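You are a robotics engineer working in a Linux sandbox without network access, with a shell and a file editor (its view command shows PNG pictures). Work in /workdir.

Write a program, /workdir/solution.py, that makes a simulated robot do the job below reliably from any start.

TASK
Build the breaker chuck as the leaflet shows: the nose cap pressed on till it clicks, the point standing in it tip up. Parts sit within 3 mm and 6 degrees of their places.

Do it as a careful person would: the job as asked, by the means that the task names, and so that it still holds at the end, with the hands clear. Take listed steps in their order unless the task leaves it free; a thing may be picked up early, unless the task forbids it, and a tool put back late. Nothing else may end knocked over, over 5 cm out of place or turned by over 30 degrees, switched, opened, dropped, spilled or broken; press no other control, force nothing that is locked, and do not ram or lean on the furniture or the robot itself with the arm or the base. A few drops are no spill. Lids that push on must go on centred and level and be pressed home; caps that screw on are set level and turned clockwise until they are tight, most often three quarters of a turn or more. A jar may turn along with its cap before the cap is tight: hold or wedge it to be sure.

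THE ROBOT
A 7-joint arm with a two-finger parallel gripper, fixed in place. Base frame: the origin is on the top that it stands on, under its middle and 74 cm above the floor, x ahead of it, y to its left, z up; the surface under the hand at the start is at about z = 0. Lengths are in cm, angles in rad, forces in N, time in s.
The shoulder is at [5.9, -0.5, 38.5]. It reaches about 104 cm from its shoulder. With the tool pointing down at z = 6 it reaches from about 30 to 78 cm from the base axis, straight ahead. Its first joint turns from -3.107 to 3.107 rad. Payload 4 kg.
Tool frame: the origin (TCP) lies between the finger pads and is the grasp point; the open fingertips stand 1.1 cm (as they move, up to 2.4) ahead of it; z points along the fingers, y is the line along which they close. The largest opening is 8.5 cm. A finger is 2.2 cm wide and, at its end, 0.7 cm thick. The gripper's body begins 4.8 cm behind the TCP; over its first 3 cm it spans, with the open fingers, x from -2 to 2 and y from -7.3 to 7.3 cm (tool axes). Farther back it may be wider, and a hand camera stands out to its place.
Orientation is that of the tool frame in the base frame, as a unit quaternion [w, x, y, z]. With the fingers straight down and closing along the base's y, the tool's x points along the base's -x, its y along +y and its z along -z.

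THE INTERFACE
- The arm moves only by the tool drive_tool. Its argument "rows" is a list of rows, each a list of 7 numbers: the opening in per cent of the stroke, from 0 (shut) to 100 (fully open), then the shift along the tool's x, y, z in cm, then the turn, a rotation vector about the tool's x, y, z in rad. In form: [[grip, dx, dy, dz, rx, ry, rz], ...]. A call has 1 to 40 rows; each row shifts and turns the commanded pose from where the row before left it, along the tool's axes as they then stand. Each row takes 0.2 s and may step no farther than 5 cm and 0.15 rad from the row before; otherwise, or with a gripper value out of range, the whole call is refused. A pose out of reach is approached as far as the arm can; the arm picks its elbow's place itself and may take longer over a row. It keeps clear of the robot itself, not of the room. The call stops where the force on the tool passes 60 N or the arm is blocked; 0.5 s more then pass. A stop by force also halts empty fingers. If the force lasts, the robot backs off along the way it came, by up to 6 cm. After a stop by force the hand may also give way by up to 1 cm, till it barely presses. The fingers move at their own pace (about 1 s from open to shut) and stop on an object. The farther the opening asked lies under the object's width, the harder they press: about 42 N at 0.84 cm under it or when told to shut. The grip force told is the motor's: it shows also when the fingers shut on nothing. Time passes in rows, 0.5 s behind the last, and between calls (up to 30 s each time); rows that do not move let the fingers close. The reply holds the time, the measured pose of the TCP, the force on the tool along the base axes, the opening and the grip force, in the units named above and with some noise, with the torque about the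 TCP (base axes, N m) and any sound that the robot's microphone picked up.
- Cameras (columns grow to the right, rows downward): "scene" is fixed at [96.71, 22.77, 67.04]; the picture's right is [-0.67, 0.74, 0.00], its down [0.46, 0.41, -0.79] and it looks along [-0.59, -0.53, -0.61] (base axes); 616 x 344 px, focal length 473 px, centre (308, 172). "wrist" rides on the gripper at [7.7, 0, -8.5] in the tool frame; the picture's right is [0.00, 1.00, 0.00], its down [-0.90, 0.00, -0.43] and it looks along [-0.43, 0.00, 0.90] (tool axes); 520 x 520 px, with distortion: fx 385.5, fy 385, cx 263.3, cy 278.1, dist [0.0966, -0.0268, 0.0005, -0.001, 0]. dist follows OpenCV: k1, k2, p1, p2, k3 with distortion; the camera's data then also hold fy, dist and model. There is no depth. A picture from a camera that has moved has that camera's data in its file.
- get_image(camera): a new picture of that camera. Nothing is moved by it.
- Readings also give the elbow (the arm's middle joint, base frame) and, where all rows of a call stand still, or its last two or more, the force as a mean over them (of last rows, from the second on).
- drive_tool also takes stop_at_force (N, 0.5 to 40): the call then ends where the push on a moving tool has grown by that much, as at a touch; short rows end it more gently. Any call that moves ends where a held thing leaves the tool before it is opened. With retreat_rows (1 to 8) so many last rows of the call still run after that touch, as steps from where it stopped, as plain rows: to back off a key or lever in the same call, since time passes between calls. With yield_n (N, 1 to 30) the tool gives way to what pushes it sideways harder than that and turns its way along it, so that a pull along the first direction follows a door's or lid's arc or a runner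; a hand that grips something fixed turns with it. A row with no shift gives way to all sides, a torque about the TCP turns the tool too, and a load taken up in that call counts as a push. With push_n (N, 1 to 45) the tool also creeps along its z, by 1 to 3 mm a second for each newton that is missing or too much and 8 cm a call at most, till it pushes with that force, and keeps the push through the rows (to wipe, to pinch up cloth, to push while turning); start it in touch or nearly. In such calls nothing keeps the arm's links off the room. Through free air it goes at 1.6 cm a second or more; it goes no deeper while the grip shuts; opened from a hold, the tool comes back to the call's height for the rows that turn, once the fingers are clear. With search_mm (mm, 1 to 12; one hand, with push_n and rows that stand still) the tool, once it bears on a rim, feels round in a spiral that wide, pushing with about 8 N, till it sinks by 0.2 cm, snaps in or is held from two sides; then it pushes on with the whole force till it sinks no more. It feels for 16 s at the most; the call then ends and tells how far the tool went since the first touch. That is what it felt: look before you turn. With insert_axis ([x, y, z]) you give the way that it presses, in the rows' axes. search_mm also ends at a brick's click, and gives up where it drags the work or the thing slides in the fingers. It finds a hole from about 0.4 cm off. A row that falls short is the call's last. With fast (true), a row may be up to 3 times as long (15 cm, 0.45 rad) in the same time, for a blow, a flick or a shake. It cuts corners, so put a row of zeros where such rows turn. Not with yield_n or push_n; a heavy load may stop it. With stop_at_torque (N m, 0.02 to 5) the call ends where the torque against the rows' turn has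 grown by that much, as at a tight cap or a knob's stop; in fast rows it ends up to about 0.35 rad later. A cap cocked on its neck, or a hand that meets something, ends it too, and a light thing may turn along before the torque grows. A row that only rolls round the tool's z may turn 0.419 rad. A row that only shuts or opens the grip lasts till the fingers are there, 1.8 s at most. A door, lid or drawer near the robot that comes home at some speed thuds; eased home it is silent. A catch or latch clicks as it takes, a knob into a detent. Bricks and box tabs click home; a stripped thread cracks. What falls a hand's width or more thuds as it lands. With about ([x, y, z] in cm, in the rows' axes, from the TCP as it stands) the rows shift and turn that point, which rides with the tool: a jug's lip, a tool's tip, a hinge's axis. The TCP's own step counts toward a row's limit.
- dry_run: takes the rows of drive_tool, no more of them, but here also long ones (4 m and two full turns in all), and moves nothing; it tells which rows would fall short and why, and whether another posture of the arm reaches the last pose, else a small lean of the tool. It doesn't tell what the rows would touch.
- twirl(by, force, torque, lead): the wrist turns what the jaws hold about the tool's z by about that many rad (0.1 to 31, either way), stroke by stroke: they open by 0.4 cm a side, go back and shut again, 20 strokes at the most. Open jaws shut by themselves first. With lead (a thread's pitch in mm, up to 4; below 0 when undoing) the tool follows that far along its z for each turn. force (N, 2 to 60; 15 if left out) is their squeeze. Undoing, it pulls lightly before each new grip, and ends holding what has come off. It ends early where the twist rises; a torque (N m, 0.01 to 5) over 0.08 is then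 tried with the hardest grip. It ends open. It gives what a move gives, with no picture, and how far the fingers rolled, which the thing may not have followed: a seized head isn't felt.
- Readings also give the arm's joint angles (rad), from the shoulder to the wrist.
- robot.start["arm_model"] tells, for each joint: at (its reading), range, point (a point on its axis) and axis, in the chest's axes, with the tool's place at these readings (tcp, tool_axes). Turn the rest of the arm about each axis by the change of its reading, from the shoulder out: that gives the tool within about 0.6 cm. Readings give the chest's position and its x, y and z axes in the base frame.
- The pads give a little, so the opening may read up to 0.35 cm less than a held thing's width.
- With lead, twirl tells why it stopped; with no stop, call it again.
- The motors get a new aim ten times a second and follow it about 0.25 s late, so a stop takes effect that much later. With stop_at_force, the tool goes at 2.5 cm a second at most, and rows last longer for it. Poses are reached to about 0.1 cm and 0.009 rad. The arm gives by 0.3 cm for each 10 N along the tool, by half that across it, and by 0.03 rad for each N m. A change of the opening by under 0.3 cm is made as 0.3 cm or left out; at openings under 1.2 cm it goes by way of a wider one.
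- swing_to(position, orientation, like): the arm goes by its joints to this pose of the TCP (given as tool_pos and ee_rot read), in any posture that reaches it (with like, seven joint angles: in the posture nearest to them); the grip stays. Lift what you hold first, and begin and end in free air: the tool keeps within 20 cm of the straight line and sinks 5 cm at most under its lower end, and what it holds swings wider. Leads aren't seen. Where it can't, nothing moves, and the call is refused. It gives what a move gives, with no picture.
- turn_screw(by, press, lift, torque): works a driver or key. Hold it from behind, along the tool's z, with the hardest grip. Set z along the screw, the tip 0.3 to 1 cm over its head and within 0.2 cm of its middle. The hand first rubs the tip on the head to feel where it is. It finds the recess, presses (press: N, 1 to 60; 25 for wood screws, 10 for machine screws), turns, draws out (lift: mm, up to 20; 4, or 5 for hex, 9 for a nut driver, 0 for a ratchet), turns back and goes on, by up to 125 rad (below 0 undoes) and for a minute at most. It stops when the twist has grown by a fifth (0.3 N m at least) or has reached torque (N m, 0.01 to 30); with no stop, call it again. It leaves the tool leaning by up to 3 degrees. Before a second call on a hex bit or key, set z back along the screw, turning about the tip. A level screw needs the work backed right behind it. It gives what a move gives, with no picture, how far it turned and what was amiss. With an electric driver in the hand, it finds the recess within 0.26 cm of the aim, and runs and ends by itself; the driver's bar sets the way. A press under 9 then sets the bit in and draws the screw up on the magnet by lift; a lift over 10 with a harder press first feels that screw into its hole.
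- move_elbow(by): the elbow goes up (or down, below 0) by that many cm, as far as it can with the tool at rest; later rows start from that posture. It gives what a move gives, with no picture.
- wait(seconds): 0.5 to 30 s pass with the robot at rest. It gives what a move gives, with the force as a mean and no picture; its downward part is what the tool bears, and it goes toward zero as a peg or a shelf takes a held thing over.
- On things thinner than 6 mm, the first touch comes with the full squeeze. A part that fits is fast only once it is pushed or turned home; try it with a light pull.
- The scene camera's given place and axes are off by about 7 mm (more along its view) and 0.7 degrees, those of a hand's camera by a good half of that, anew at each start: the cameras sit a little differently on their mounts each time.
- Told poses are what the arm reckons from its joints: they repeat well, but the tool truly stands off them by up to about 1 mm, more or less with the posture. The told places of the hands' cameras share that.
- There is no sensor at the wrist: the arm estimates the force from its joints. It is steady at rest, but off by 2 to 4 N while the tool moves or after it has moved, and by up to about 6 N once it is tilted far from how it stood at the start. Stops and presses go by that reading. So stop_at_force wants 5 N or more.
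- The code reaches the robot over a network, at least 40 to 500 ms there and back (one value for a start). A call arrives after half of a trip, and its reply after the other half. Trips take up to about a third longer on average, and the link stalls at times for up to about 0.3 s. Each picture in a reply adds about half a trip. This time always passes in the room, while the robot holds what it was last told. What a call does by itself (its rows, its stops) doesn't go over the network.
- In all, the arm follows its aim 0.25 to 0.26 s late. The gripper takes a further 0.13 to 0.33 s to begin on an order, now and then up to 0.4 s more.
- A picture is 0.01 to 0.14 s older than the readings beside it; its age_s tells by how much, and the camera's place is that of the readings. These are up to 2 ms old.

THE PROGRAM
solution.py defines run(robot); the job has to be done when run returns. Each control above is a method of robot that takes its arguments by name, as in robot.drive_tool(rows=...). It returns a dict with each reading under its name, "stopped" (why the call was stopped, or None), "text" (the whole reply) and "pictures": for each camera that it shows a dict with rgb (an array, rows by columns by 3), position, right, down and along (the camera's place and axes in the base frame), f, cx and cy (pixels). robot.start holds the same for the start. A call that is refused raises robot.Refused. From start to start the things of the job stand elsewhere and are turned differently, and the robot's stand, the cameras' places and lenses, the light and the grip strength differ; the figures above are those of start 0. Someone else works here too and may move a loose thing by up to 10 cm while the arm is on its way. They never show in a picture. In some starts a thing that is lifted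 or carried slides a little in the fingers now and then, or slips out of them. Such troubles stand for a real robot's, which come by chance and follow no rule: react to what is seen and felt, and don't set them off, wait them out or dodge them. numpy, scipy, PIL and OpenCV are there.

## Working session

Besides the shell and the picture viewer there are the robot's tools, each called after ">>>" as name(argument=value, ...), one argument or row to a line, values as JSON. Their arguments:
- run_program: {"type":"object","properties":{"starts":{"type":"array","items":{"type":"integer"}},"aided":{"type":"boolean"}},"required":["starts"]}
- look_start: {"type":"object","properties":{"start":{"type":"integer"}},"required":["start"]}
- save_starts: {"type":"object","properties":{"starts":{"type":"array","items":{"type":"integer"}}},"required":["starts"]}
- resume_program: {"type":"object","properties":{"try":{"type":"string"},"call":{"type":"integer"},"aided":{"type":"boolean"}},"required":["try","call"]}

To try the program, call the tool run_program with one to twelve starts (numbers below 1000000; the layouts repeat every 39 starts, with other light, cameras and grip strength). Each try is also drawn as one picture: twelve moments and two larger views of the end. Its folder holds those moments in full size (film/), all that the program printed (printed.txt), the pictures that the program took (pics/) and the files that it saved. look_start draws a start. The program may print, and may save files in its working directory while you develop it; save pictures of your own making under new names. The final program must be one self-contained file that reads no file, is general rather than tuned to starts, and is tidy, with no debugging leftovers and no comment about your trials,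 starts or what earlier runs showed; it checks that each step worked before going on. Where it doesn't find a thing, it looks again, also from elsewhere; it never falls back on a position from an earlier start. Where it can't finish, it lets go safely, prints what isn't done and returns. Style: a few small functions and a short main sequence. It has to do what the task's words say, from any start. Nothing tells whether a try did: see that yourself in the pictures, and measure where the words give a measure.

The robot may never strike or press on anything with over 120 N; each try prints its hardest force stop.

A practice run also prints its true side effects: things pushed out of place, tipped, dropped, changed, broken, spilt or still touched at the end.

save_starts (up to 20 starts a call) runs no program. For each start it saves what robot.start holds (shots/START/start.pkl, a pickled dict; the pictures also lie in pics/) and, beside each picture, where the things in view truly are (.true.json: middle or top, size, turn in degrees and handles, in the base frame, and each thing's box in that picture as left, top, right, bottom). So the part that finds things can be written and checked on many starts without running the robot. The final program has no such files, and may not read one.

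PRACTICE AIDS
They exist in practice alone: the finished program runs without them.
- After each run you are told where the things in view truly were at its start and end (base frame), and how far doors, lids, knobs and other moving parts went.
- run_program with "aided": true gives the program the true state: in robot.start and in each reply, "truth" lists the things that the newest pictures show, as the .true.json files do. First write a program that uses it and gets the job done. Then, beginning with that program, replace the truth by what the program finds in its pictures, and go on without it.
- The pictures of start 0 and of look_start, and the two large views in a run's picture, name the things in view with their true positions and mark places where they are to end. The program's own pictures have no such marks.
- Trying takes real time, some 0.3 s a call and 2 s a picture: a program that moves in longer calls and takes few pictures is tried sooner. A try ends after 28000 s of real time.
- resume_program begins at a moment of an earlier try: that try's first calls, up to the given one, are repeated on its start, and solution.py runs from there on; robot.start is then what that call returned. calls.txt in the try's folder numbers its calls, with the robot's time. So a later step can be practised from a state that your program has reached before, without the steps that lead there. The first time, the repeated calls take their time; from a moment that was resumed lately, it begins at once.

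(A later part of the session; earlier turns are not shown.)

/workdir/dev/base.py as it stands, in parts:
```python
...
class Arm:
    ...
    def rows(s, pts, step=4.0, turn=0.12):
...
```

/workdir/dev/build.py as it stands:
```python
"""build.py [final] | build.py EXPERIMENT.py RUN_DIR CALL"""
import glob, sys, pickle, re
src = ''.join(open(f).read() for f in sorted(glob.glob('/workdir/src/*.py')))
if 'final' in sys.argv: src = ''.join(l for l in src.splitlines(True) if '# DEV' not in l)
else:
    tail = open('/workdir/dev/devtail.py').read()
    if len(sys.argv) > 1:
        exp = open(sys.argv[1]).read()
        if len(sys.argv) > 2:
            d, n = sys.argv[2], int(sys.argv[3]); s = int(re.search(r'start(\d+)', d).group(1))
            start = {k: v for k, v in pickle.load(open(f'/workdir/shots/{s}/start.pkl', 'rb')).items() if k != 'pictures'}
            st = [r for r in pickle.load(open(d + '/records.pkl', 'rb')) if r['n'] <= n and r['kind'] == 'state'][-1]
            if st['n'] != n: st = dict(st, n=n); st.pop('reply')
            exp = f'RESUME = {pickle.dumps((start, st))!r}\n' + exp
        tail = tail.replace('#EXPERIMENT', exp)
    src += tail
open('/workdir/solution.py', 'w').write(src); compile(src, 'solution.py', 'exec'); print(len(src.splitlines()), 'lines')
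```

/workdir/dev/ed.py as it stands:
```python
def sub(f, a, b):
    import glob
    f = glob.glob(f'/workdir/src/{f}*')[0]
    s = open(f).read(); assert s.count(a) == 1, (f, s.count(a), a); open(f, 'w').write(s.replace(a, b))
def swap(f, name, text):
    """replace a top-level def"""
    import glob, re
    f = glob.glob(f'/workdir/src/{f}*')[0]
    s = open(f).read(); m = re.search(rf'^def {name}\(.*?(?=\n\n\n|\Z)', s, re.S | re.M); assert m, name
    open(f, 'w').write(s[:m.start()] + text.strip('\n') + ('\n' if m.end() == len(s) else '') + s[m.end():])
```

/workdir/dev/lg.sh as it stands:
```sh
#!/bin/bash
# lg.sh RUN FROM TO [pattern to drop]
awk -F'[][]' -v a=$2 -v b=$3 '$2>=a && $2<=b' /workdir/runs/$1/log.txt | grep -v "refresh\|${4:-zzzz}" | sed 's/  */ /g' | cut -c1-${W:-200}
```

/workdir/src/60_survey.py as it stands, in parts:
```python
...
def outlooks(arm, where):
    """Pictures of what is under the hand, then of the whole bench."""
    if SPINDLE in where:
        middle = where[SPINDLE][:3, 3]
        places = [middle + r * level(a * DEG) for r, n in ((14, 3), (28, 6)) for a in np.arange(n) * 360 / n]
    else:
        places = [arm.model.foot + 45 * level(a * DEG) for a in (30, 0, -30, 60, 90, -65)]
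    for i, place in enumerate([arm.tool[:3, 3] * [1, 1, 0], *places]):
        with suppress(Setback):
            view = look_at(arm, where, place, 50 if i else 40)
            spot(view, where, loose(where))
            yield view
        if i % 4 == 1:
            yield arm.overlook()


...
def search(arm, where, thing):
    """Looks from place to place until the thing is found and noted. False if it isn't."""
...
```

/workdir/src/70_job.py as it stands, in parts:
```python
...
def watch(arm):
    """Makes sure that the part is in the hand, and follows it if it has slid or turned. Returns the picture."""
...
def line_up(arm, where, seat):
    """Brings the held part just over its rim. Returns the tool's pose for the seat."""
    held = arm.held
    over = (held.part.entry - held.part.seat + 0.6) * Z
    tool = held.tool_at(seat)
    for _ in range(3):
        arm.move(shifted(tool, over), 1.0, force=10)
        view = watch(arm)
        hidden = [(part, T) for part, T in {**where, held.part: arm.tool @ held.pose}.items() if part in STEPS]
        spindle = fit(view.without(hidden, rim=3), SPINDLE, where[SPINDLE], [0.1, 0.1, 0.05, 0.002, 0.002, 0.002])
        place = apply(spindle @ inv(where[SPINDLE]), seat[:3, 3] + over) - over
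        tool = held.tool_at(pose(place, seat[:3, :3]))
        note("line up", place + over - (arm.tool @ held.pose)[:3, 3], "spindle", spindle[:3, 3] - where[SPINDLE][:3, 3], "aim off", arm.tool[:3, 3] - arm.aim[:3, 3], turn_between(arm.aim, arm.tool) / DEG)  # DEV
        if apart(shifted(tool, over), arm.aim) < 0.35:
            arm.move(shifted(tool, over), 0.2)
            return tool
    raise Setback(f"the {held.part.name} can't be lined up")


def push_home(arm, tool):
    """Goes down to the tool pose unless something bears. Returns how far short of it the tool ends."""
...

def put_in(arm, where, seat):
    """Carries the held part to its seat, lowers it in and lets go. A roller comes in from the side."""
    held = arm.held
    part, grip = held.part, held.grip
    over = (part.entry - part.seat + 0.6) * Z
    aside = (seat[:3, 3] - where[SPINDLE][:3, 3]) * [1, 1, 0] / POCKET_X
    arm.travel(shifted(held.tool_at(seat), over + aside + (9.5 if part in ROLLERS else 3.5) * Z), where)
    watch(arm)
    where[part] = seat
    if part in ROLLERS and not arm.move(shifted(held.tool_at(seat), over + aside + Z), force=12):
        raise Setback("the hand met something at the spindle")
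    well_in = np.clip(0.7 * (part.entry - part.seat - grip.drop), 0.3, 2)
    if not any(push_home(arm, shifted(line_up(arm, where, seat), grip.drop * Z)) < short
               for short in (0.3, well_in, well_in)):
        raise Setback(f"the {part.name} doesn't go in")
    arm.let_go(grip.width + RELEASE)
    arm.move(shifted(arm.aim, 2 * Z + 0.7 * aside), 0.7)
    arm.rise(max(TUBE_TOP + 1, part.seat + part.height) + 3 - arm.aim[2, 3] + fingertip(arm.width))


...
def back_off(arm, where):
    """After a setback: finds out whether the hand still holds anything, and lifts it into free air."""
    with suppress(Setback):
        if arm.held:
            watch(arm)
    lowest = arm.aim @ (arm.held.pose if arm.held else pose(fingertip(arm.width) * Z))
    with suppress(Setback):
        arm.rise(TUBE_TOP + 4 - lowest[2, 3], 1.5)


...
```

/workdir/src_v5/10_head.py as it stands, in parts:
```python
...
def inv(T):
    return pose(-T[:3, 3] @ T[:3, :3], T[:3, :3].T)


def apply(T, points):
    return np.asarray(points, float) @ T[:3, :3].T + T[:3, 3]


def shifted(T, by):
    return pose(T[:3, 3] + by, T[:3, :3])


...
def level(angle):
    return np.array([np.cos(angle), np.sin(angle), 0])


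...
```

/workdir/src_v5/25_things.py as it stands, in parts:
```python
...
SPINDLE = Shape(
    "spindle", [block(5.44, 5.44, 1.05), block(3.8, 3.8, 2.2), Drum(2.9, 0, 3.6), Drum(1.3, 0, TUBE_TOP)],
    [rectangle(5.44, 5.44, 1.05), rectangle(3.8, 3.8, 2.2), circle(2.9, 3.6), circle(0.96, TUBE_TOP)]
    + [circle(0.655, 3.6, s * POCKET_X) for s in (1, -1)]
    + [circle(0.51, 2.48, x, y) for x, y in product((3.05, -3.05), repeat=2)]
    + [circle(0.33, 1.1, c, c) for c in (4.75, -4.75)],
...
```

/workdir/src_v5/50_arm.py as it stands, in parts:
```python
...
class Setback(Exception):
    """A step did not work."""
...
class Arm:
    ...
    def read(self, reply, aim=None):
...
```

```bash
cd /workdir; cat > dev/k2.py <<'EOF'
import re,glob,sys,numpy as np,collections
np.set_printoptions(precision=3,suppress=True,linewidth=200)
vec=lambda s:np.array(s.replace(',',' ').split(),float)
A=collections.defaultdict(list)
for d in sorted(glob.glob('runs/01[45]_*')+glob.glob('runs/02[0-9]_*')):
    part=None; rows=[]; seated=[]; t=None; last=''
    for l in open(d+'/log.txt'):
        m=re.search(r'\] plan (.*?) \[',l)
        if m: part=m.group(1)
        m=re.search(r'mount .* spindle \[(.*?)\]',l)
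        if m: S=vec(m.group(1))
        m=re.search(r'in hand .*TRUE \[(.*?)\] tilt (\d+)',l)
        if 'in hand' in l: t=vec(m.group(1)) if m and int(m.group(2)) in (0,1,179,180) else None
        m=re.search(r'line up \[(.*?)\] spindle \[(.*?)\] aim off \[(.*?)\]',l)
        if m and t is not None and 'roller' not in part: rows.append((part,t[:2],vec(m.group(1))[:2],vec(m.group(2))[:2],vec(m.group(3))[:2]))
        if 'check' in l and 'roller' not in l:
            m=re.search(r'TRUE \[(.*?)\] tilt 0',last)
            if m and np.linalg.norm(vec(m.group(1))[:2]-S)<.4: seated.append(vec(m.group(1))[:2])
        last=l
    if len(seated)<3: continue
    s=np.mean(seated,0); A['S'].append((s-S,0*S,0*S))
    for part,t,move,c,o in rows:
        if np.linalg.norm(t-s)<.6: A[part].append((t+move-s,c,o)); A['all'].append((t+move-s,c,o))
for k,a in A.items():
    r,c,o=np.array(a).transpose(1,0,2); rms=lambda v:np.sqrt((v**2).mean())
    print(f'{k:13}',len(a),'rms r %.3f, without c %.3f, half %.3f'%(rms(r),rms(r-c),rms(r-c/2)),'slope %.2f'%((r*c).sum()/((c*c).sum()+1e-9)),'c %.3f'%rms(c))
EOF
python dev/k2.py; grep -B1 -h "push.*\ 5\.[0-9]*\ *\].*False" runs/02[0-5]_*/log.txt | grep -c push;  grep -c "push.*\ 5\.[0-9]*\ *\].*5.9[0-9]* False" runs/02[0-5]_*/log.txt | grep -v ":0"
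```

```text
S             39 rms r 0.052, without c 0.052, half 0.052 slope 0.00 c 0.000
locking ring  35 rms r 0.047, without c 0.057, half 0.045 slope 0.33 c 0.055
all           213 rms r 0.069, without c 0.069, half 0.064 slope 0.48 c 0.051
coil spring   38 rms r 0.061, without c 0.059, half 0.056 slope 0.59 c 0.042
buffer ring   35 rms r 0.080, without c 0.086, half 0.080 slope 0.25 c 0.047
grip sleeve   36 rms r 0.064, without c 0.067, half 0.059 slope 0.43 c 0.058
nose cap      36 rms r 0.061, without c 0.061, half 0.054 slope 0.50 c 0.056
point         33 rms r 0.092, without c 0.081, half 0.084 slope 0.91 c 0.046
24
runs/020_start37/log.txt:4
runs/023_start16/log.txt:1
runs/024_start21/log.txt:4
runs/025_start44/log.txt:3
runs/025_start53/log.txt:9grep: warning: stray \ before white space
grep: warning: stray \ before white space
grep: warning: stray \ before white space
grep: warning: stray \ before white space
```

```bash
cd /workdir; rm -rf src_v5; cp -r src src_v5; cat > /tmp/e1.py <<'EOF'
exec(open('/workdir/dev/ed.py').read())
sub('70','''        place = apply(spindle @ inv(where[SPINDLE]), seat[:3, 3] + over) - over
''','''        # this picture and the survey count alike
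        place = (seat[:3, 3] + apply(spindle @ inv(where[SPINDLE]), seat[:3, 3] + over) - over) / 2
''')
sub('70','''    well_in = np.clip(0.7 * (part.entry - part.seat - grip.drop), 0.3, 2)
    if not any(push_home(arm, shifted(line_up(arm, where, seat), grip.drop * Z)) < short
               for short in (0.3, well_in, well_in)):
        raise Setback(f"the {part.name} doesn't go in")
''','''    work_in(arm, where, seat)
''')
sub('70','''def put_in(arm, where, seat):''','''def work_in(arm, where, seat):
    """Lowers the held part into its seat. If it catches on the rim, tries again a little to one side."""
    part, grip = arm.held.part, arm.held.grip
    well_in, nudge = np.clip(0.7 * (part.entry - part.seat - grip.drop), 0.3, 2), np.zeros(3)
    for tries in range(5):
        short = push_home(arm, shifted(line_up(arm, where, shifted(seat, nudge)), grip.drop * Z))
        if short < (well_in if tries else 0.3):
            return
        if short > well_in:
            nudge = 0.09 * level(2.4 * tries)
    raise Setback(f"the {part.name} doesn't go in")


def put_in(arm, where, seat):''')
sub('70','''    with suppress(Setback):
        if arm.held:
            watch(arm)
''','''    if arm.held:
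        with suppress(Setback):
            arm.grip(arm.opening)
        with suppress(Setback):
            watch(arm)
''')
EOF
python /tmp/e1.py; for r in 44 45 47 51; do echo == $r; dev/lg.sh 025_start$r 0 400 "travel\|look\|plan\|close\|gripped\|STOP\|between\|spot\|calib\|rack" | grep -B2 -A1 "False" | cut -c1-110; done
```

```text
== 44
[86] in hand [ 0. -0. -0.01] -0.06 [0.67 0.66 0.66] w 5.95 26.8 
[86] line up [0.05 0.14 0.07] spindle [0.05 0.15 0.04] aim off [-0.01 0.02 -0.02] [-0.15 0.04 -0.08]
[88] push [ 0.01 -0.06 5.07] [-0.3 -1.7 0.2] 5.95 False
[89] push [-0.01 -0.08 5.03] [-1.9 -2.3 0.2] 5.95 False
[91] in hand [-0.21 0. 0.11] -14.06 [0.36 0.35 0.73] w 5.95 26.6 SLID
[91] line up [ 0.19 0.46 -0.13] spindle [0.05 0.15 0.04] aim off [ 0.09 0.03 -0.02] [-0.15 0. -0.06]
[93] push [-0.01 -0.02 5.42] [ 0.3 -1. -0.4] 5.95 False
[94] push [ 0.01 -0.05 0.17] [ 0.2 -0.7 1.3] 5.95 False
[100] 
== 45
[86] in hand [ 0. -0. -0.02] -0.11 [0.69 0.69 0.69] w 5.95 35.4 
[86] line up [-0. -0.04 0.06] spindle [-0.01 -0.06 0.02] aim off [-0. -0.03 -0.02] [-0.19 0.05 0.08]
[88] push [-0.02 0.06 4.52] [ 0.6 3.5 -0.7] 5.95 False
[89] push [ 0.02 0.05 -0.09] [ 1. 1.3 -1. ] 5.95 True
--
[139] in hand [ 0. 0. -0.] 0.33 [0.77 0.76 0.76] w 1.09 40.5 
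[139] line up [-0.05 -0.05 -0.02] spindle [-0.05 -0.02 -0.01] aim off [-0. 0.02 0.01] [ 0.2 -0.11 -0.01]
[141] push [-0. -0. 0.29] [0.5 0.7 0.6] 1.09 False
[142] push [-0. -0.01 0.27] [-1.6 1.4 8.2] 1.09 True
--
[165] in hand [ 0.01 0. -0.01] 0.05 [0.64 0.63 0.64] w 5.38 35.7 
[165] line up [-0. -0.09 0.01] spindle [-0.02 -0.05 0.01] aim off [-0.01 0.03 0.01] [-0.05 -0.04 -0.1 ]
[167] push [0.03 0.06 3.06] [ 0.4 1.9 -1.5] 5.38 False
[168] push [-0.03 0.07 0.03] [-1.2 3.5 0.6] 5.38 True
--
[192] in hand [-0. -0. 0.] 0.23 [0.64 0.63 0.62] w 3.78 6.9 
[192] line up [-0. -0.05 0.03] spindle [-0.03 -0.06 -0.01] aim off [-0.02 -0.01 -0.04] [-0.09 0.08 0.11]
[194] push [-0.04 0.02 0.58] [-0.6 0.3 0.9] 3.84 False
[195] push [ 0.03 0.11 -0.02] [1.7 0.2 1.5] 3.84 True
== 47
[83] in hand [ 0.01 -0.01 0. ] 0.61 [0.61 0.67 0.66] w 5.97 26.2 
[83] line up [0.11 0.05 0.05] spindle [0.07 0.06 0.02] aim off [-0.03 -0.01 -0.03] [ 0.02 -0.12 0.22]
[85] push [-0.03 -0.06 0.31] [1.1 1.4 1.3] 5.97 False
[86] push [-0.03 -0.05 0.31] [-0.7 1.6 9.9] 5.97 True
[88] in hand [-0.04 0. 0.03] -0.12 [0.64 0.65 0.67] w 5.97 26.0 
[88] line up [ 0.07 0.05 -0.03] spindle [0.05 0.04 0.03] aim off [-0.03 -0.06 0.02] [-0.14 -0. 0.16]
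[90] push [-0.03 -0.06 4.79] [ 0.5 2.9 -2.5] 5.97 False
[91] push [-0.08 -0.07 0.31] [0. 4.8 0.6] 5.97 False
[97] 
--
[155] in hand [ 0. 0. -0.] 0.12 [0.7 0.7 0.7] w 1.08 29.6 
[155] line up [-0.04 0.01 0.08] spindle [-0.06 0. -0.03] aim off [-0.04 -0.01 -0.1 ] [0.05 0.29 0.06]
[157] push [-0.03 -0.05 0.32] [ 0.6 -0.8 0. ] 1.08 False
[158] push [ 0. -0.03 0.04] [-2. -0.1 4.5] 1.08 True
== 51
[83] in hand [-0. -0. -0.] -0.04 [0.67 0.67 0.68] w 5.96 25.2 
[83] line up [0.02 0.13 0.04] spindle [0. 0.15 0.04] aim off [-0.02 0.03 0. ] [-0.16 -0.18 0.07]
[85] push [0.01 0.04 0.93] [ 0.1 -2.6 -1.2] 5.96 False
[86] push [ 0. 0.03 -0.05] [ 2.2 -1.1 1.1] 5.96 True
--
[133] in hand [ 0. -0. -0.] 0.17 [0.71 0.71 0.71] w 1.08 29.5 
[133] line up [ 0.05 0.03 -0.02] spindle [0.06 0.05 0.01] aim off [0. 0. 0.04] [0.03 0.18 0.09]
[135] push [-0.03 -0.05 0.16] [0.7 0.7 0.8] 1.08 False
[136] push [-0.03 -0.04 -0. ] [0.4 0.9 0.7] 1.08 True
--
[157] in hand [-0.01 0. 0.01] 0.55 [0.6 0.6 0.58] w 5.36 26.3 
[157] line up [-0.01 0.11 0.07] spindle [0.04 0.13 0.04] aim off [ 0.02 -0.02 -0.04] [-0.07 0.22 0.11]
[159] push [-0.05 -0.04 -0.05] [ 1.7 -0.8 1.9] 5.36 False
[165] 
```

```bash
cd /workdir; python dev/build.py
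```

```text
1494 lines
```

>>> run_program(
  starts=[54,55,56,57,58,59,60,61,62,64,68,71],
)

```text
start 54: the program ran to its end; ended at 499 s after 240 calls; force stops 0; side effects: none; picture: runs/026_start54/film.png
truly, at the start (base frame, cm): locking roller middle [35.3, 25.6, 3.4], turned 9.0 degrees; locking roller middle [39.5, 26.3, 3.4], turned 9.0 degrees; locking ring middle [69.7, 36.5, 1.1], turned 0.0 degrees; coil spring middle [46.4, 30.1, 1.2], turned 153.0 degrees; buffer ring middle [66.0, 27.2, 0.6], turned -143.0 degrees; grip sleeve middle [79.1, 42.5, 2.0], turned -134.0 degrees; short breaker point middle [30.8, 24.9, 8.4], turned 9.0 degrees; rubber nose cap middle [45.1, 7.0, 0.9], turned 153.0 degrees
truly, at the end (base frame, cm): locking ring middle [54.5, 24.7, 4.7], turned -6.0 degrees; grip sleeve middle [54.6, 24.6, 7.7], turned 129.0 degrees; short breaker point middle [54.5, 24.6, 14.0], turned -81.0 degrees; rubber nose cap middle [54.5, 24.6, 10.7], turned 102.0 degrees
[125] SETBACK the buffer ring isn't between the fingers 
The chuck is built.
calls 240 cpu 42

start 55: the program ran to its end; ended at 483 s after 237 calls; force stops 0; side effects: none; picture: runs/026_start55/film.png
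truly, at the start (base frame, cm): locking roller middle [30.3, 30.6, 3.4], turned 9.0 degrees; locking roller middle [34.5, 31.3, 3.4], turned 9.0 degrees; locking ring middle [55.8, 39.6, 1.1], turned -18.0 degrees; coil spring middle [58.1, 21.1, 1.2], turned -61.0 degrees; buffer ring middle [76.2, 41.7, 0.6], turned -7.0 degrees; grip sleeve middle [64.5, 40.1, 2.0], turned -167.0 degrees; short breaker point middle [25.8, 29.9, 8.4], turned 9.0 degrees; rubber nose cap middle [70.2, 21.1, 0.9], turned -150.0 degrees
truly, at the end (base frame, cm): locking ring middle [49.6, 29.6, 4.7], turned -39.0 degrees; grip sleeve middle [49.5, 29.6, 7.7], turned 172.0 degrees; short breaker point middle [49.5, 29.6, 14.0], turned -81.0 degrees; rubber nose cap middle [49.5, 29.6, 10.7], turned -141.0 degrees
The chuck is built.
calls 237 cpu 38

start 56: the program ran to its end; ended at 428 s after 226 calls; force stops 0; side effects: none; picture: runs/026_start56/film.png
truly, at the start (base frame, cm): locking roller middle [30.3, 30.6, 3.4], turned 9.0 degrees; locking roller middle [34.5, 31.3, 3.4], turned 9.0 degrees; locking ring middle [64.6, 35.6, 1.1], turned -165.0 degrees; coil spring middle [52.0, 19.2, 1.2], turned 77.0 degrees; buffer ring middle [70.8, 22.7, 0.6], turned 151.0 degrees; grip sleeve middle [42.2, 38.8, 2.0], turned -130.0 degrees; short breaker point middle [25.8, 29.9, 8.4], turned 9.0 degrees; rubber nose cap middle [63.0, 19.6, 0.9], turned -33.0 degrees; chuck leaflet middle [42.6, 60.4, 13.3], turned 9.0 degrees
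truly, at the end (base frame, cm): locking ring middle [49.6, 29.6, 4.7], turned -156.0 degrees; grip sleeve middle [49.6, 29.7, 7.7], turned -166.0 degrees; short breaker point middle [49.5, 29.6, 14.0], turned -81.0 degrees; rubber nose cap middle [49.5, 29.6, 10.7], turned -24.0 degrees
The chuck is built.
calls 226 cpu 38

start 57: the program ran to its end; ended at 2558 s after 714 calls; force stops 0; side effects: none; picture: runs/026_start57/film.png
truly, at the start (base frame, cm): locking roller middle [25.3, 25.6, 3.4], turned 9.0 degrees; locking roller middle [29.5, 26.3, 3.4], turned 9.0 degrees; locking ring middle [53.0, 31.3, 1.1], turned 79.0 degrees; coil spring middle [37.0, 15.3, 1.2], turned -86.0 degrees; buffer ring middle [61.8, 25.7, 0.6], turned 4.0 degrees; grip sleeve middle [68.5, 56.8, 2.0], turned -12.0 degrees; short breaker point middle [20.8, 24.9, 8.4], turned 9.0 degrees; rubber nose cap middle [34.4, 21.4, 0.9], turned -162.0 degrees; chuck leaflet middle [38.1, 48.9, 13.3], turned 0.0 degrees
truly, at the end (base frame, cm): locking roller middle [25.3, 25.6, 3.4], turned 9.0 degrees; locking roller middle [29.5, 26.3, 3.4], turned 9.0 degrees; locking ring middle [53.0, 31.3, 1.1], turned 79.0 degrees; coil spring middle [37.0, 15.3, 1.2], turned -86.0 degrees; buffer ring middle [61.8, 25.7, 0.6], turned 4.0 degrees; grip sleeve middle [68.5, 56.8, 2.0], turned -12.0 degrees; short breaker point middle [20.8, 24.9, 8.4], turned 9.0 degrees; rubber nose cap middle [34.4, 21.4, 0.9], turned -162.0 degrees
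[71] SETBACK the grip sleeve is nowhere to be seen
[141] SETBACK the grip sleeve is nowhere to be seen
[211] SETBACK the grip sleeve is nowhere to be seen
[282] SETBACK the grip sleeve is nowhere to be seen
[355] SETBACK the grip sleeve is nowhere to be seen
[426] SETBACK the grip sleeve is nowhere to be seen
[496] SETBACK the grip sleeve is nowhere to be seen
[568] SETBACK the grip sleeve is nowhere to be seen
[641] SETBACK the grip sleeve is nowhere to be seen
[713] SETBACK the grip sleeve is nowhere to be seen
Stopped: the grip sleeve is nowhere to be seen. Not done: first locking roller, second locking roller, locking ring, coil spring, buffer ring, grip sleeve, nose cap, point.
calls 714 cpu 736

start 58: the program ran to its end; ended at 429 s after 224 calls; force stops 0; side effects: none; picture: runs/026_start58/film.png
truly, at the start (base frame, cm): locking roller middle [36.0, 14.3, 3.4], turned -36.0 degrees; locking roller middle [39.4, 11.9, 3.4], turned -36.0 degrees; locking ring middle [54.6, -12.4, 1.1], turned 128.0 degrees; coil spring middle [54.5, 11.3, 1.2], turned 26.0 degrees; buffer ring middle [70.6, -18.9, 0.6], turned -177.0 degrees; grip sleeve middle [78.2, -11.1, 2.0], turned 36.0 degrees; short breaker point middle [32.3, 17.1, 8.4], turned -36.0 degrees; rubber nose cap middle [40.8, 22.6, 0.9], turned 122.0 degrees; chuck leaflet middle [69.4, 21.8, 13.3], turned -36.0 degrees
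truly, at the end (base frame, cm): locking ring middle [48.9, 0.1, 4.7], turned -179.0 degrees; grip sleeve middle [48.9, 0.2, 7.7], turned 134.0 degrees; short breaker point middle [48.9, 0.1, 14.0], turned -111.0 degrees; rubber nose cap middle [48.9, 0.1, 10.7], turned 86.0 degrees
The chuck is built.
calls 224 cpu 35

start 59: the program ran to its end; ended at 1898 s after 749 calls; force stops 0; side effects: none; picture: runs/026_start59/film.png
truly, at the start (base frame, cm): locking roller middle [40.3, 25.6, 3.4], turned 9.0 degrees; locking roller middle [44.5, 26.3, 3.4], turned 9.0 degrees; locking ring middle [72.5, 18.9, 1.1], turned 18.0 degrees; coil spring middle [70.3, 31.5, 1.2], turned -172.0 degrees; buffer ring middle [78.3, 35.9, 0.6], turned 70.0 degrees; grip sleeve middle [61.6, 39.0, 2.0], turned 89.0 degrees; short breaker point middle [35.8, 24.9, 8.4], turned 9.0 degrees; rubber nose cap middle [48.8, 36.5, 0.9], turned 13.0 degrees
truly, at the end (base frame, cm): locking ring middle [59.5, 24.6, 4.7], turned 13.0 degrees; coil spring middle [59.5, 24.7, 6.9], turned -179.0 degrees; buffer ring middle [4.4, 15.0, 2.0], turned 31.0 degrees; grip sleeve middle [61.6, 39.0, 2.0], turned 89.0 degrees; short breaker point middle [35.8, 24.9, 8.4], turned 9.0 degrees; rubber nose cap middle [48.8, 36.5, 0.9], turned 13.0 degrees; chuck leaflet middle [55.4, 56.0, 13.3], turned 8.0 degrees
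[130] SETBACK the buffer ring slipped in the fingers 
[152] SETBACK the buffer ring slipped in the fingers 
[171] SETBACK the buffer ring slipped in the fingers 
[235] SETBACK the buffer ring is nowhere to be seen 
[324] SETBACK the buffer ring is nowhere to be seen 
[413] SETBACK the buffer ring is nowhere to be seen 
[493] SETBACK the buffer ring is nowhere to be seen 
[574] SETBACK the buffer ring is nowhere to be seen 
[660] SETBACK the buffer ring is nowhere to be seen 
[747] SETBACK the buffer ring is nowhere to be seen 
Stopped: the buffer ring is nowhere to be seen. Not done: buffer ring, grip sleeve, nose cap, point.
calls 749 cpu 342

start 60: the program ran to its end; ended at 423 s after 222 calls; force stops 0; side effects: none; picture: runs/026_start60/film.png
truly, at the start (base frame, cm): locking roller middle [35.3, 30.6, 3.4], turned 9.0 degrees; locking roller middle [39.5, 31.3, 3.4], turned 9.0 degrees; locking ring middle [35.0, 39.6, 1.1], turned 33.0 degrees; coil spring middle [74.8, 22.3, 1.2], turned 86.0 degrees; buffer ring middle [45.6, 33.7, 0.6], turned -49.0 degrees; grip sleeve middle [88.0, 34.4, 2.0], turned 139.0 degrees; short breaker point middle [30.8, 29.9, 8.4], turned 9.0 degrees; rubber nose cap middle [56.5, 16.7, 0.9], turned -127.0 degrees; chuck leaflet middle [44.3, 59.6, 13.3], turned 5.0 degrees
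truly, at the end (base frame, cm): locking ring middle [54.5, 29.7, 4.7], turned -3.0 degrees; grip sleeve middle [54.5, 29.7, 7.7], turned -107.0 degrees; short breaker point middle [54.5, 29.6, 14.0], turned 54.0 degrees; rubber nose cap middle [54.5, 29.6, 10.7], turned -118.0 degrees
The chuck is built.
calls 222 cpu 37

start 61: the program ran to its end; ended at 503 s after 255 calls; force stops 0; side effects: none; picture: runs/026_start61/film.png
truly, at the start (base frame, cm): locking ring middle [37.8, 38.9, 1.1], turned -121.0 degrees; coil spring middle [67.1, 49.4, 1.2], turned -131.0 degrees; buffer ring middle [60.1, 34.2, 0.6], turned 144.0 degrees; grip sleeve middle [72.0, 37.0, 2.0], turned 91.0 degrees; short breaker point middle [20.8, 29.9, 8.4], turned 9.0 degrees; rubber nose cap middle [48.2, 17.6, 0.9], turned -57.0 degrees
truly, at the end (base frame, cm): locking ring middle [44.5, 29.7, 4.7], turned -96.0 degrees; grip sleeve middle [44.5, 29.7, 7.7], turned 131.0 degrees; short breaker point middle [44.5, 29.6, 14.0], turned -66.0 degrees; rubber nose cap middle [44.5, 29.6, 10.7], turned -63.0 degrees
[96] SETBACK the coil spring isn't where it was thought to be 
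[117] SETBACK the coil spring isn't between the fingers 
The chuck is built.
calls 255 cpu 50

start 62: the program ran to its end; ended at 473 s after 237 calls; force stops 0; side effects: none; picture: runs/026_start62/film.png
truly, at the start (base frame, cm): locking roller middle [29.5, 21.3, 3.4], turned 9.0 degrees; locking ring middle [55.2, 9.7, 1.1], turned -57.0 degrees; coil spring middle [46.2, 28.4, 1.2], turned 122.0 degrees; buffer ring middle [72.0, 16.5, 0.6], turned -1.0 degrees; grip sleeve middle [58.3, 21.3, 2.0], turned 88.0 degrees; short breaker point middle [20.8, 19.9, 8.4], turned 9.0 degrees; rubber nose cap middle [21.9, 28.4, 0.9], turned -11.0 degrees; chuck leaflet middle [39.5, 51.1, 13.3], turned 9.0 degrees
truly, at the end (base frame, cm): locking ring middle [44.5, 19.6, 4.7], turned 13.0 degrees; grip sleeve middle [44.4, 19.7, 7.7], turned 142.0 degrees; short breaker point middle [44.5, 19.6, 14.0], turned -69.0 degrees; rubber nose cap middle [44.5, 19.6, 10.7], turned -33.0 degrees; chuck leaflet middle [39.5, 51.1, 13.3], turned 9.0 degrees
[26] SETBACK the first locking roller slipped in the fingers 
The chuck is built.
calls 237 cpu 36

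start 64: the program ran to its end; ended at 500 s after 225 calls; force stops 0; side effects: none; picture: runs/026_start64/film.png
truly, at the start (base frame, cm): locking roller middle [63.8, 34.7, 3.4], turned -126.0 degrees; locking roller middle [61.4, 31.3, 3.4], turned -126.0 degrees; locking ring middle [51.7, -18.4, 1.1], turned 120.0 degrees; coil spring middle [39.4, 3.8, 1.2], turned -20.0 degrees; buffer ring middle [39.6, 28.2, 0.6], turned -40.0 degrees; grip sleeve middle [42.2, -10.6, 2.0], turned -30.0 degrees; short breaker point middle [66.5, 38.4, 8.4], turned -126.0 degrees; rubber nose cap middle [52.8, 32.7, 0.9], turned -67.0 degrees
truly, at the end (base frame, cm): locking ring middle [49.6, 21.8, 4.7], turned 175.0 degrees; grip sleeve middle [49.6, 21.8, 7.7], turned 54.0 degrees; short breaker point middle [49.6, 21.8, 14.0], turned -126.0 degrees; rubber nose cap middle [49.6, 21.9, 10.7], turned -74.0 degrees
The chuck is built.
calls 225 cpu 34

start 68: the program ran to its end; ended at 478 s after 244 calls; force stops 0; side effects: none; picture: runs/026_start68/film.png
truly, at the start (base frame, cm): locking roller middle [35.3, 30.6, 3.4], turned 9.0 degrees; locking roller middle [39.5, 31.3, 3.4], turned 9.0 degrees; locking ring middle [73.3, 23.2, 1.1], turned -99.0 degrees; coil spring middle [84.4, 46.0, 1.2], turned 87.0 degrees; buffer ring middle [72.2, 33.4, 0.6], turned 169.0 degrees; grip sleeve middle [43.2, 40.3, 2.0], turned 42.0 degrees; short breaker point middle [30.8, 29.9, 8.4], turned 9.0 degrees; rubber nose cap middle [25.5, 21.6, 0.9], turned -108.0 degrees
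truly, at the end (base frame, cm): locking ring middle [54.6, 29.7, 4.7], turned -89.0 degrees; grip sleeve middle [54.6, 29.7, 7.7], turned 22.0 degrees; short breaker point middle [54.5, 29.6, 14.0], turned 54.0 degrees; rubber nose cap middle [54.5, 29.6, 10.7], turned -25.0 degrees
[178] SETBACK the nose cap isn't between the fingers 
The chuck is built.
calls 244 cpu 46

start 71: the program ran to its end; ended at 455 s after 241 calls; force stops 0; side effects: none; picture: runs/026_start71/film.png
truly, at the start (base frame, cm): locking roller middle [35.3, 35.6, 3.4], turned 9.0 degrees; locking roller middle [39.5, 36.3, 3.4], turned 9.0 degrees; locking ring middle [64.2, 32.6, 1.1], turned 159.0 degrees; coil spring middle [43.7, 24.6, 1.2], turned -6.0 degrees; buffer ring middle [72.0, 46.1, 0.6], turned 4.0 degrees; grip sleeve middle [89.3, 38.5, 2.0], turned -159.0 degrees; short breaker point middle [30.8, 34.9, 8.4], turned 9.0 degrees; rubber nose cap middle [51.6, 44.5, 0.9], turned 53.0 degrees; circuit board middle [-10.4, 38.5, 0.7], turned 12.0 degrees; battery cover middle [-10.7, 27.3, 2.1], turned 9.0 degrees
truly, at the end (base frame, cm): locking ring middle [54.5, 34.6, 4.7], turned 168.0 degrees; grip sleeve middle [54.6, 34.6, 7.7], turned -135.0 degrees; short breaker point middle [54.5, 34.6, 14.0], turned 39.0 degrees; rubber nose cap middle [54.5, 34.6, 10.7], turned 46.0 degrees
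The chuck is built.
calls 241 cpu 35
```

```bash
cd /workdir; dev/lg.sh 026_start59 118 200 "look" | cut -c1-150; sed -n 126,132p runs/026_start59/calls.txt | cut -c1-260;  sed -n 148,153p runs/026_start59/calls.txt | cut -c1-260; sed -n 167,173p runs/026_start59/calls.txt | cut -c1-260
```

```text
[118] 
[118] check coil spring 0.81 [0.44]
[118] plan buffer ring [78.21 35.73 0. ] lean 0.0 cost 19.9 tilt 24.0 yaw 30.0
[119] travel [77.8 35.5 10.67] cost 0.0 lifts 0.0 0.0 1 q [ 0.45 1.22 0. 0.82 -0.05 0.69 0.11]
[121] close buffer ring 0.86 [78.1 35.89 0. ] 0.0 [0.86 0.38]
[121] plan buffer ring [78.1 35.89 0. ] lean 0.0 cost 19.51 tilt 24.0 yaw 30.0
[125] between [ 0.01 0.09 -0.06] 0.76 
[126] gripped 3.32 2.1 off [-0. -0.02 -0.03]
[129] in hand [-0.07 0.03 -0.01] 0.18 [0.73 0.74 0.76] w 3.32 2.2 
[129] set down [64.69 6.16 0. ] 0.0 0.81
[129] travel [64.58 6.69 8.67] cost 0.22 lifts 0.0 0.0 2 q [ 0.33 1.05 0. 1.32 0.55 0.88 -2.01]
[130] STOP the held thing left the tool; the commanded pose is now the measured one
[130] SETBACK the buffer ring slipped in the fingers 
[132] in hand [-0.01 -0. 0. ] 0.03 [-0.09 -0.07 0.04] w 3.2 0.1 
[134] travel [73.58 30.38 29.07] cost 0.0 lifts 0.0 0.0 1 q [ 0.4 0.83 0. 1.05 -0.07 0.83 0.16]
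[136] spot buffer ring 0.94 [76.92 33.23 0. ] 0.0
[136] travel [76.36 32.26 12.59] cost 0.0 lifts 0.0 0.0 1 q [ 0.36 1.3 0. 0.52 -0.18 1.13 0.75]
[138] travel [75.62 28.36 11.54] cost 0.0 lifts 0.0 0.0 3 q [ 0.29 1.29 0. 0.56 -0.24 1.16 -2.04]
[142] inspect buffer ring 0.82 [76.9 33.21 0.55] 0.0 
[142] plan buffer ring [76.9 33.21 -0. ] lean 0.0 cost 19.01 tilt 12.0 yaw 30.0
[143] travel [76.69 33.09 10.59] cost 0.0 lifts 0.0 0.0 2 q [ 0.43 1.34 0. 0.45 -0.02 1.14 0.1 ]
[146] close buffer ring 0.88 [76.79 33.04 0. ] 0.0 [0.88 0.33]
[146] plan buffer ring [76.79 33.04 0. ] lean 0.0 cost 18.53 tilt 12.0 yaw 30.0
[150] between [-0.07 0.03 0.04] 0.78 
[151] gripped 3.84 4.8 off [ 0.09 0.03 -0.04]
[152] STOP stopped in row 2: the held thing left the tool; the commanded pose is now the measured one
[152] SETBACK the buffer ring slipped in the fingers 
[154] in hand [ 0.03 0.06 -0.02] 0.45 [0.78 0.79 0.79] w 3.32 2.1 
[155] set down [64.69 6.16 0. ] 0.0 0.48
[155] travel [64.48 6.22 8.62] cost 0.0 lifts 0.0 0.0 1 q [ 0.12 0.92 0. 1.57 0.05 0.45 -0.16]
[159] plan buffer ring [64.69 6.16 0. ] lean 0.0 cost 2.98 tilt 0.0 yaw -0.0
[160] travel [64.69 4.71 10.95] cost 0.0 lifts 0.0 0.0 1 q [ 0.08 0.97 0. 1.3 -0. 0.87 -0.08]
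[162] close buffer ring 0.78 [64.72 6.17 0. ] 0.0 [0.78 0.37]
[162] plan buffer ring [64.72 6.17 0. ] lean 0.0 cost 2.9 tilt 0.0 yaw -0.0
[166] between [0.01 0.01 0.01] 0.75 
[167] gripped 1.08 26.8 off [-0. -0.01 -0.02]
[170] in hand [0.11 0.08 0. ] -0.44 [0.74 0.74 0.74] w 1.08 26.7 
[170] travel [60.05 23.4 18.05] cost 0.31 lifts 0.0 0.15 2 q [ 0.41 0.87 0. 1.27 -0. 1. -0. ]
[171] HEARD thud, thud
[171] STOP the held thing left the tool; the commanded pose is now the measured one
[171] SETBACK the buffer ring slipped in the fingers 
[173] in hand [-0.01 -0.11 0. ] 2.69 [0.16 0.15 0.18] w 0.0 21.6 
[174] travel [57.43 21.93 29.07] cost 0.0 lifts 0.0 0.0 1 q [ 0.36 0.45 0. 1.79 -0.15 0.48 0.27]
[176] spot buffer ring 0.43 [58.57 37.9 2. ] 90.0
[176] travel [70.55 23.84 39.07] cost 0.0 lifts 0.0 0.0 1 q [ 0.37 0.63 0. 1.11 0.06 0.97 -0.13]
[178] spot buffer ring 0.43 [43.5 39.33 2. ] 90.0
[179] spot buffer ring 0.42 [49.62 34.05 2. ] 90.0
[179] travel [50.32 34.63 39.07] cost 0.0 lifts 0.0 0.0 1 q [ 0.62 0.34 0. 1.6 -0.1 0.78 0.22]
[181] spot buffer ring 0.52 [39.6 28.81 2. ] 90.0
[181] travel [49.55 11.72 39.07] cost 0.0 lifts 0.0 0.0 1 q [ 0.26 0.08 0. 1.92 -0. 0.7 0. ]
[183] spot buffer ring 0.44 [24.19 26.88 2. ] 90.0
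[183] travel [78.04 22.1 37.96] cost 0.0 lifts 0.0 0.0 1 q [ 0.31 0.7 0. 1.11 0.04 0.72 -0.07]
[185] spot buffer ring 0.44 [75.79 49.22 2. ] 90.0
[185] travel [65.01 44. 37.96] cost 0.0 lifts 0.0 0.0 1 q [ 0.68 0.66 0. 1.18 0.14 0.7 -0.23]
[187] spot buffer ring 0.45 [60.03 47.13 2. ] 90.0
[188] spot buffer ring 0.28 [38.94 21.2 2. ] 90.0
[188] travel [43.32 46.76 39.07] cost 0.0 lifts 0.0 0.0 1 q [ 0.93 0.42 0. 1.47 0.08 0.82 -0.18]
[190] spot buffer ring 0.35 [54.12 46.37 2. ] 90.0
[190] travel [34.15 27.34 38.99] cost 0.0 lifts 0.0 0.0 1 q [ 0.76 0.05 0. 1.9 -0.01 0.93 0.03]
[192] spot buffer ring 0.61 [43.2 28.89 2. ] 90.0
[192] travel [44.07 25.39 13.7 ] cost 0.04 lifts 0.0 0.0 2 q [ 0.53 0.71 0. 1.84 -0.15 0.58 -1.71]
[195] travel [43.27 31.41 13.7 ] cost 0.0 lifts 0.0 0.0 2 q [0.74 0.79 0. 1.63 0.09 0.78 0.76]
[198] inspect buffer ring 0.28 [44.49 28.63 2. ] 90.0 
[198] travel [42.44 0.37 39.07] cost 0.0 lifts 0.0 0.0 1 q [ 0.01 -0.12 0. 2.13 0.01 0.7 -0.02]
[200] spot buffer ring 0.39 [21.49 21.99 2. ] 90.0
[200] travel [70.44 0.37 39.07] cost 0.0 lifts 0.0 0.0 1 q [ 0.01 0.52 0. 1.3 0. 0.88 -0.01]
126 236.2 s drive_tool
127 238.0 s drive_tool
128 239.2 s drive_tool
129 239.2 s get_image
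130 241.7 s swing_to
131 242.7 s drive_tool
132 242.7 s get_image
148 280.5 s drive_tool
149 282.5 s drive_tool
150 282.5 s get_image
151 284.8 s drive_tool
152 285.4 s drive_tool
153 286.4 s drive_tool
167 316.8 s drive_tool
168 318.6 s drive_tool
169 319.7 s drive_tool
170 319.8 s get_image
171 323.2 s swing_to
172 324.1 s drive_tool
173 324.2 s get_image
```

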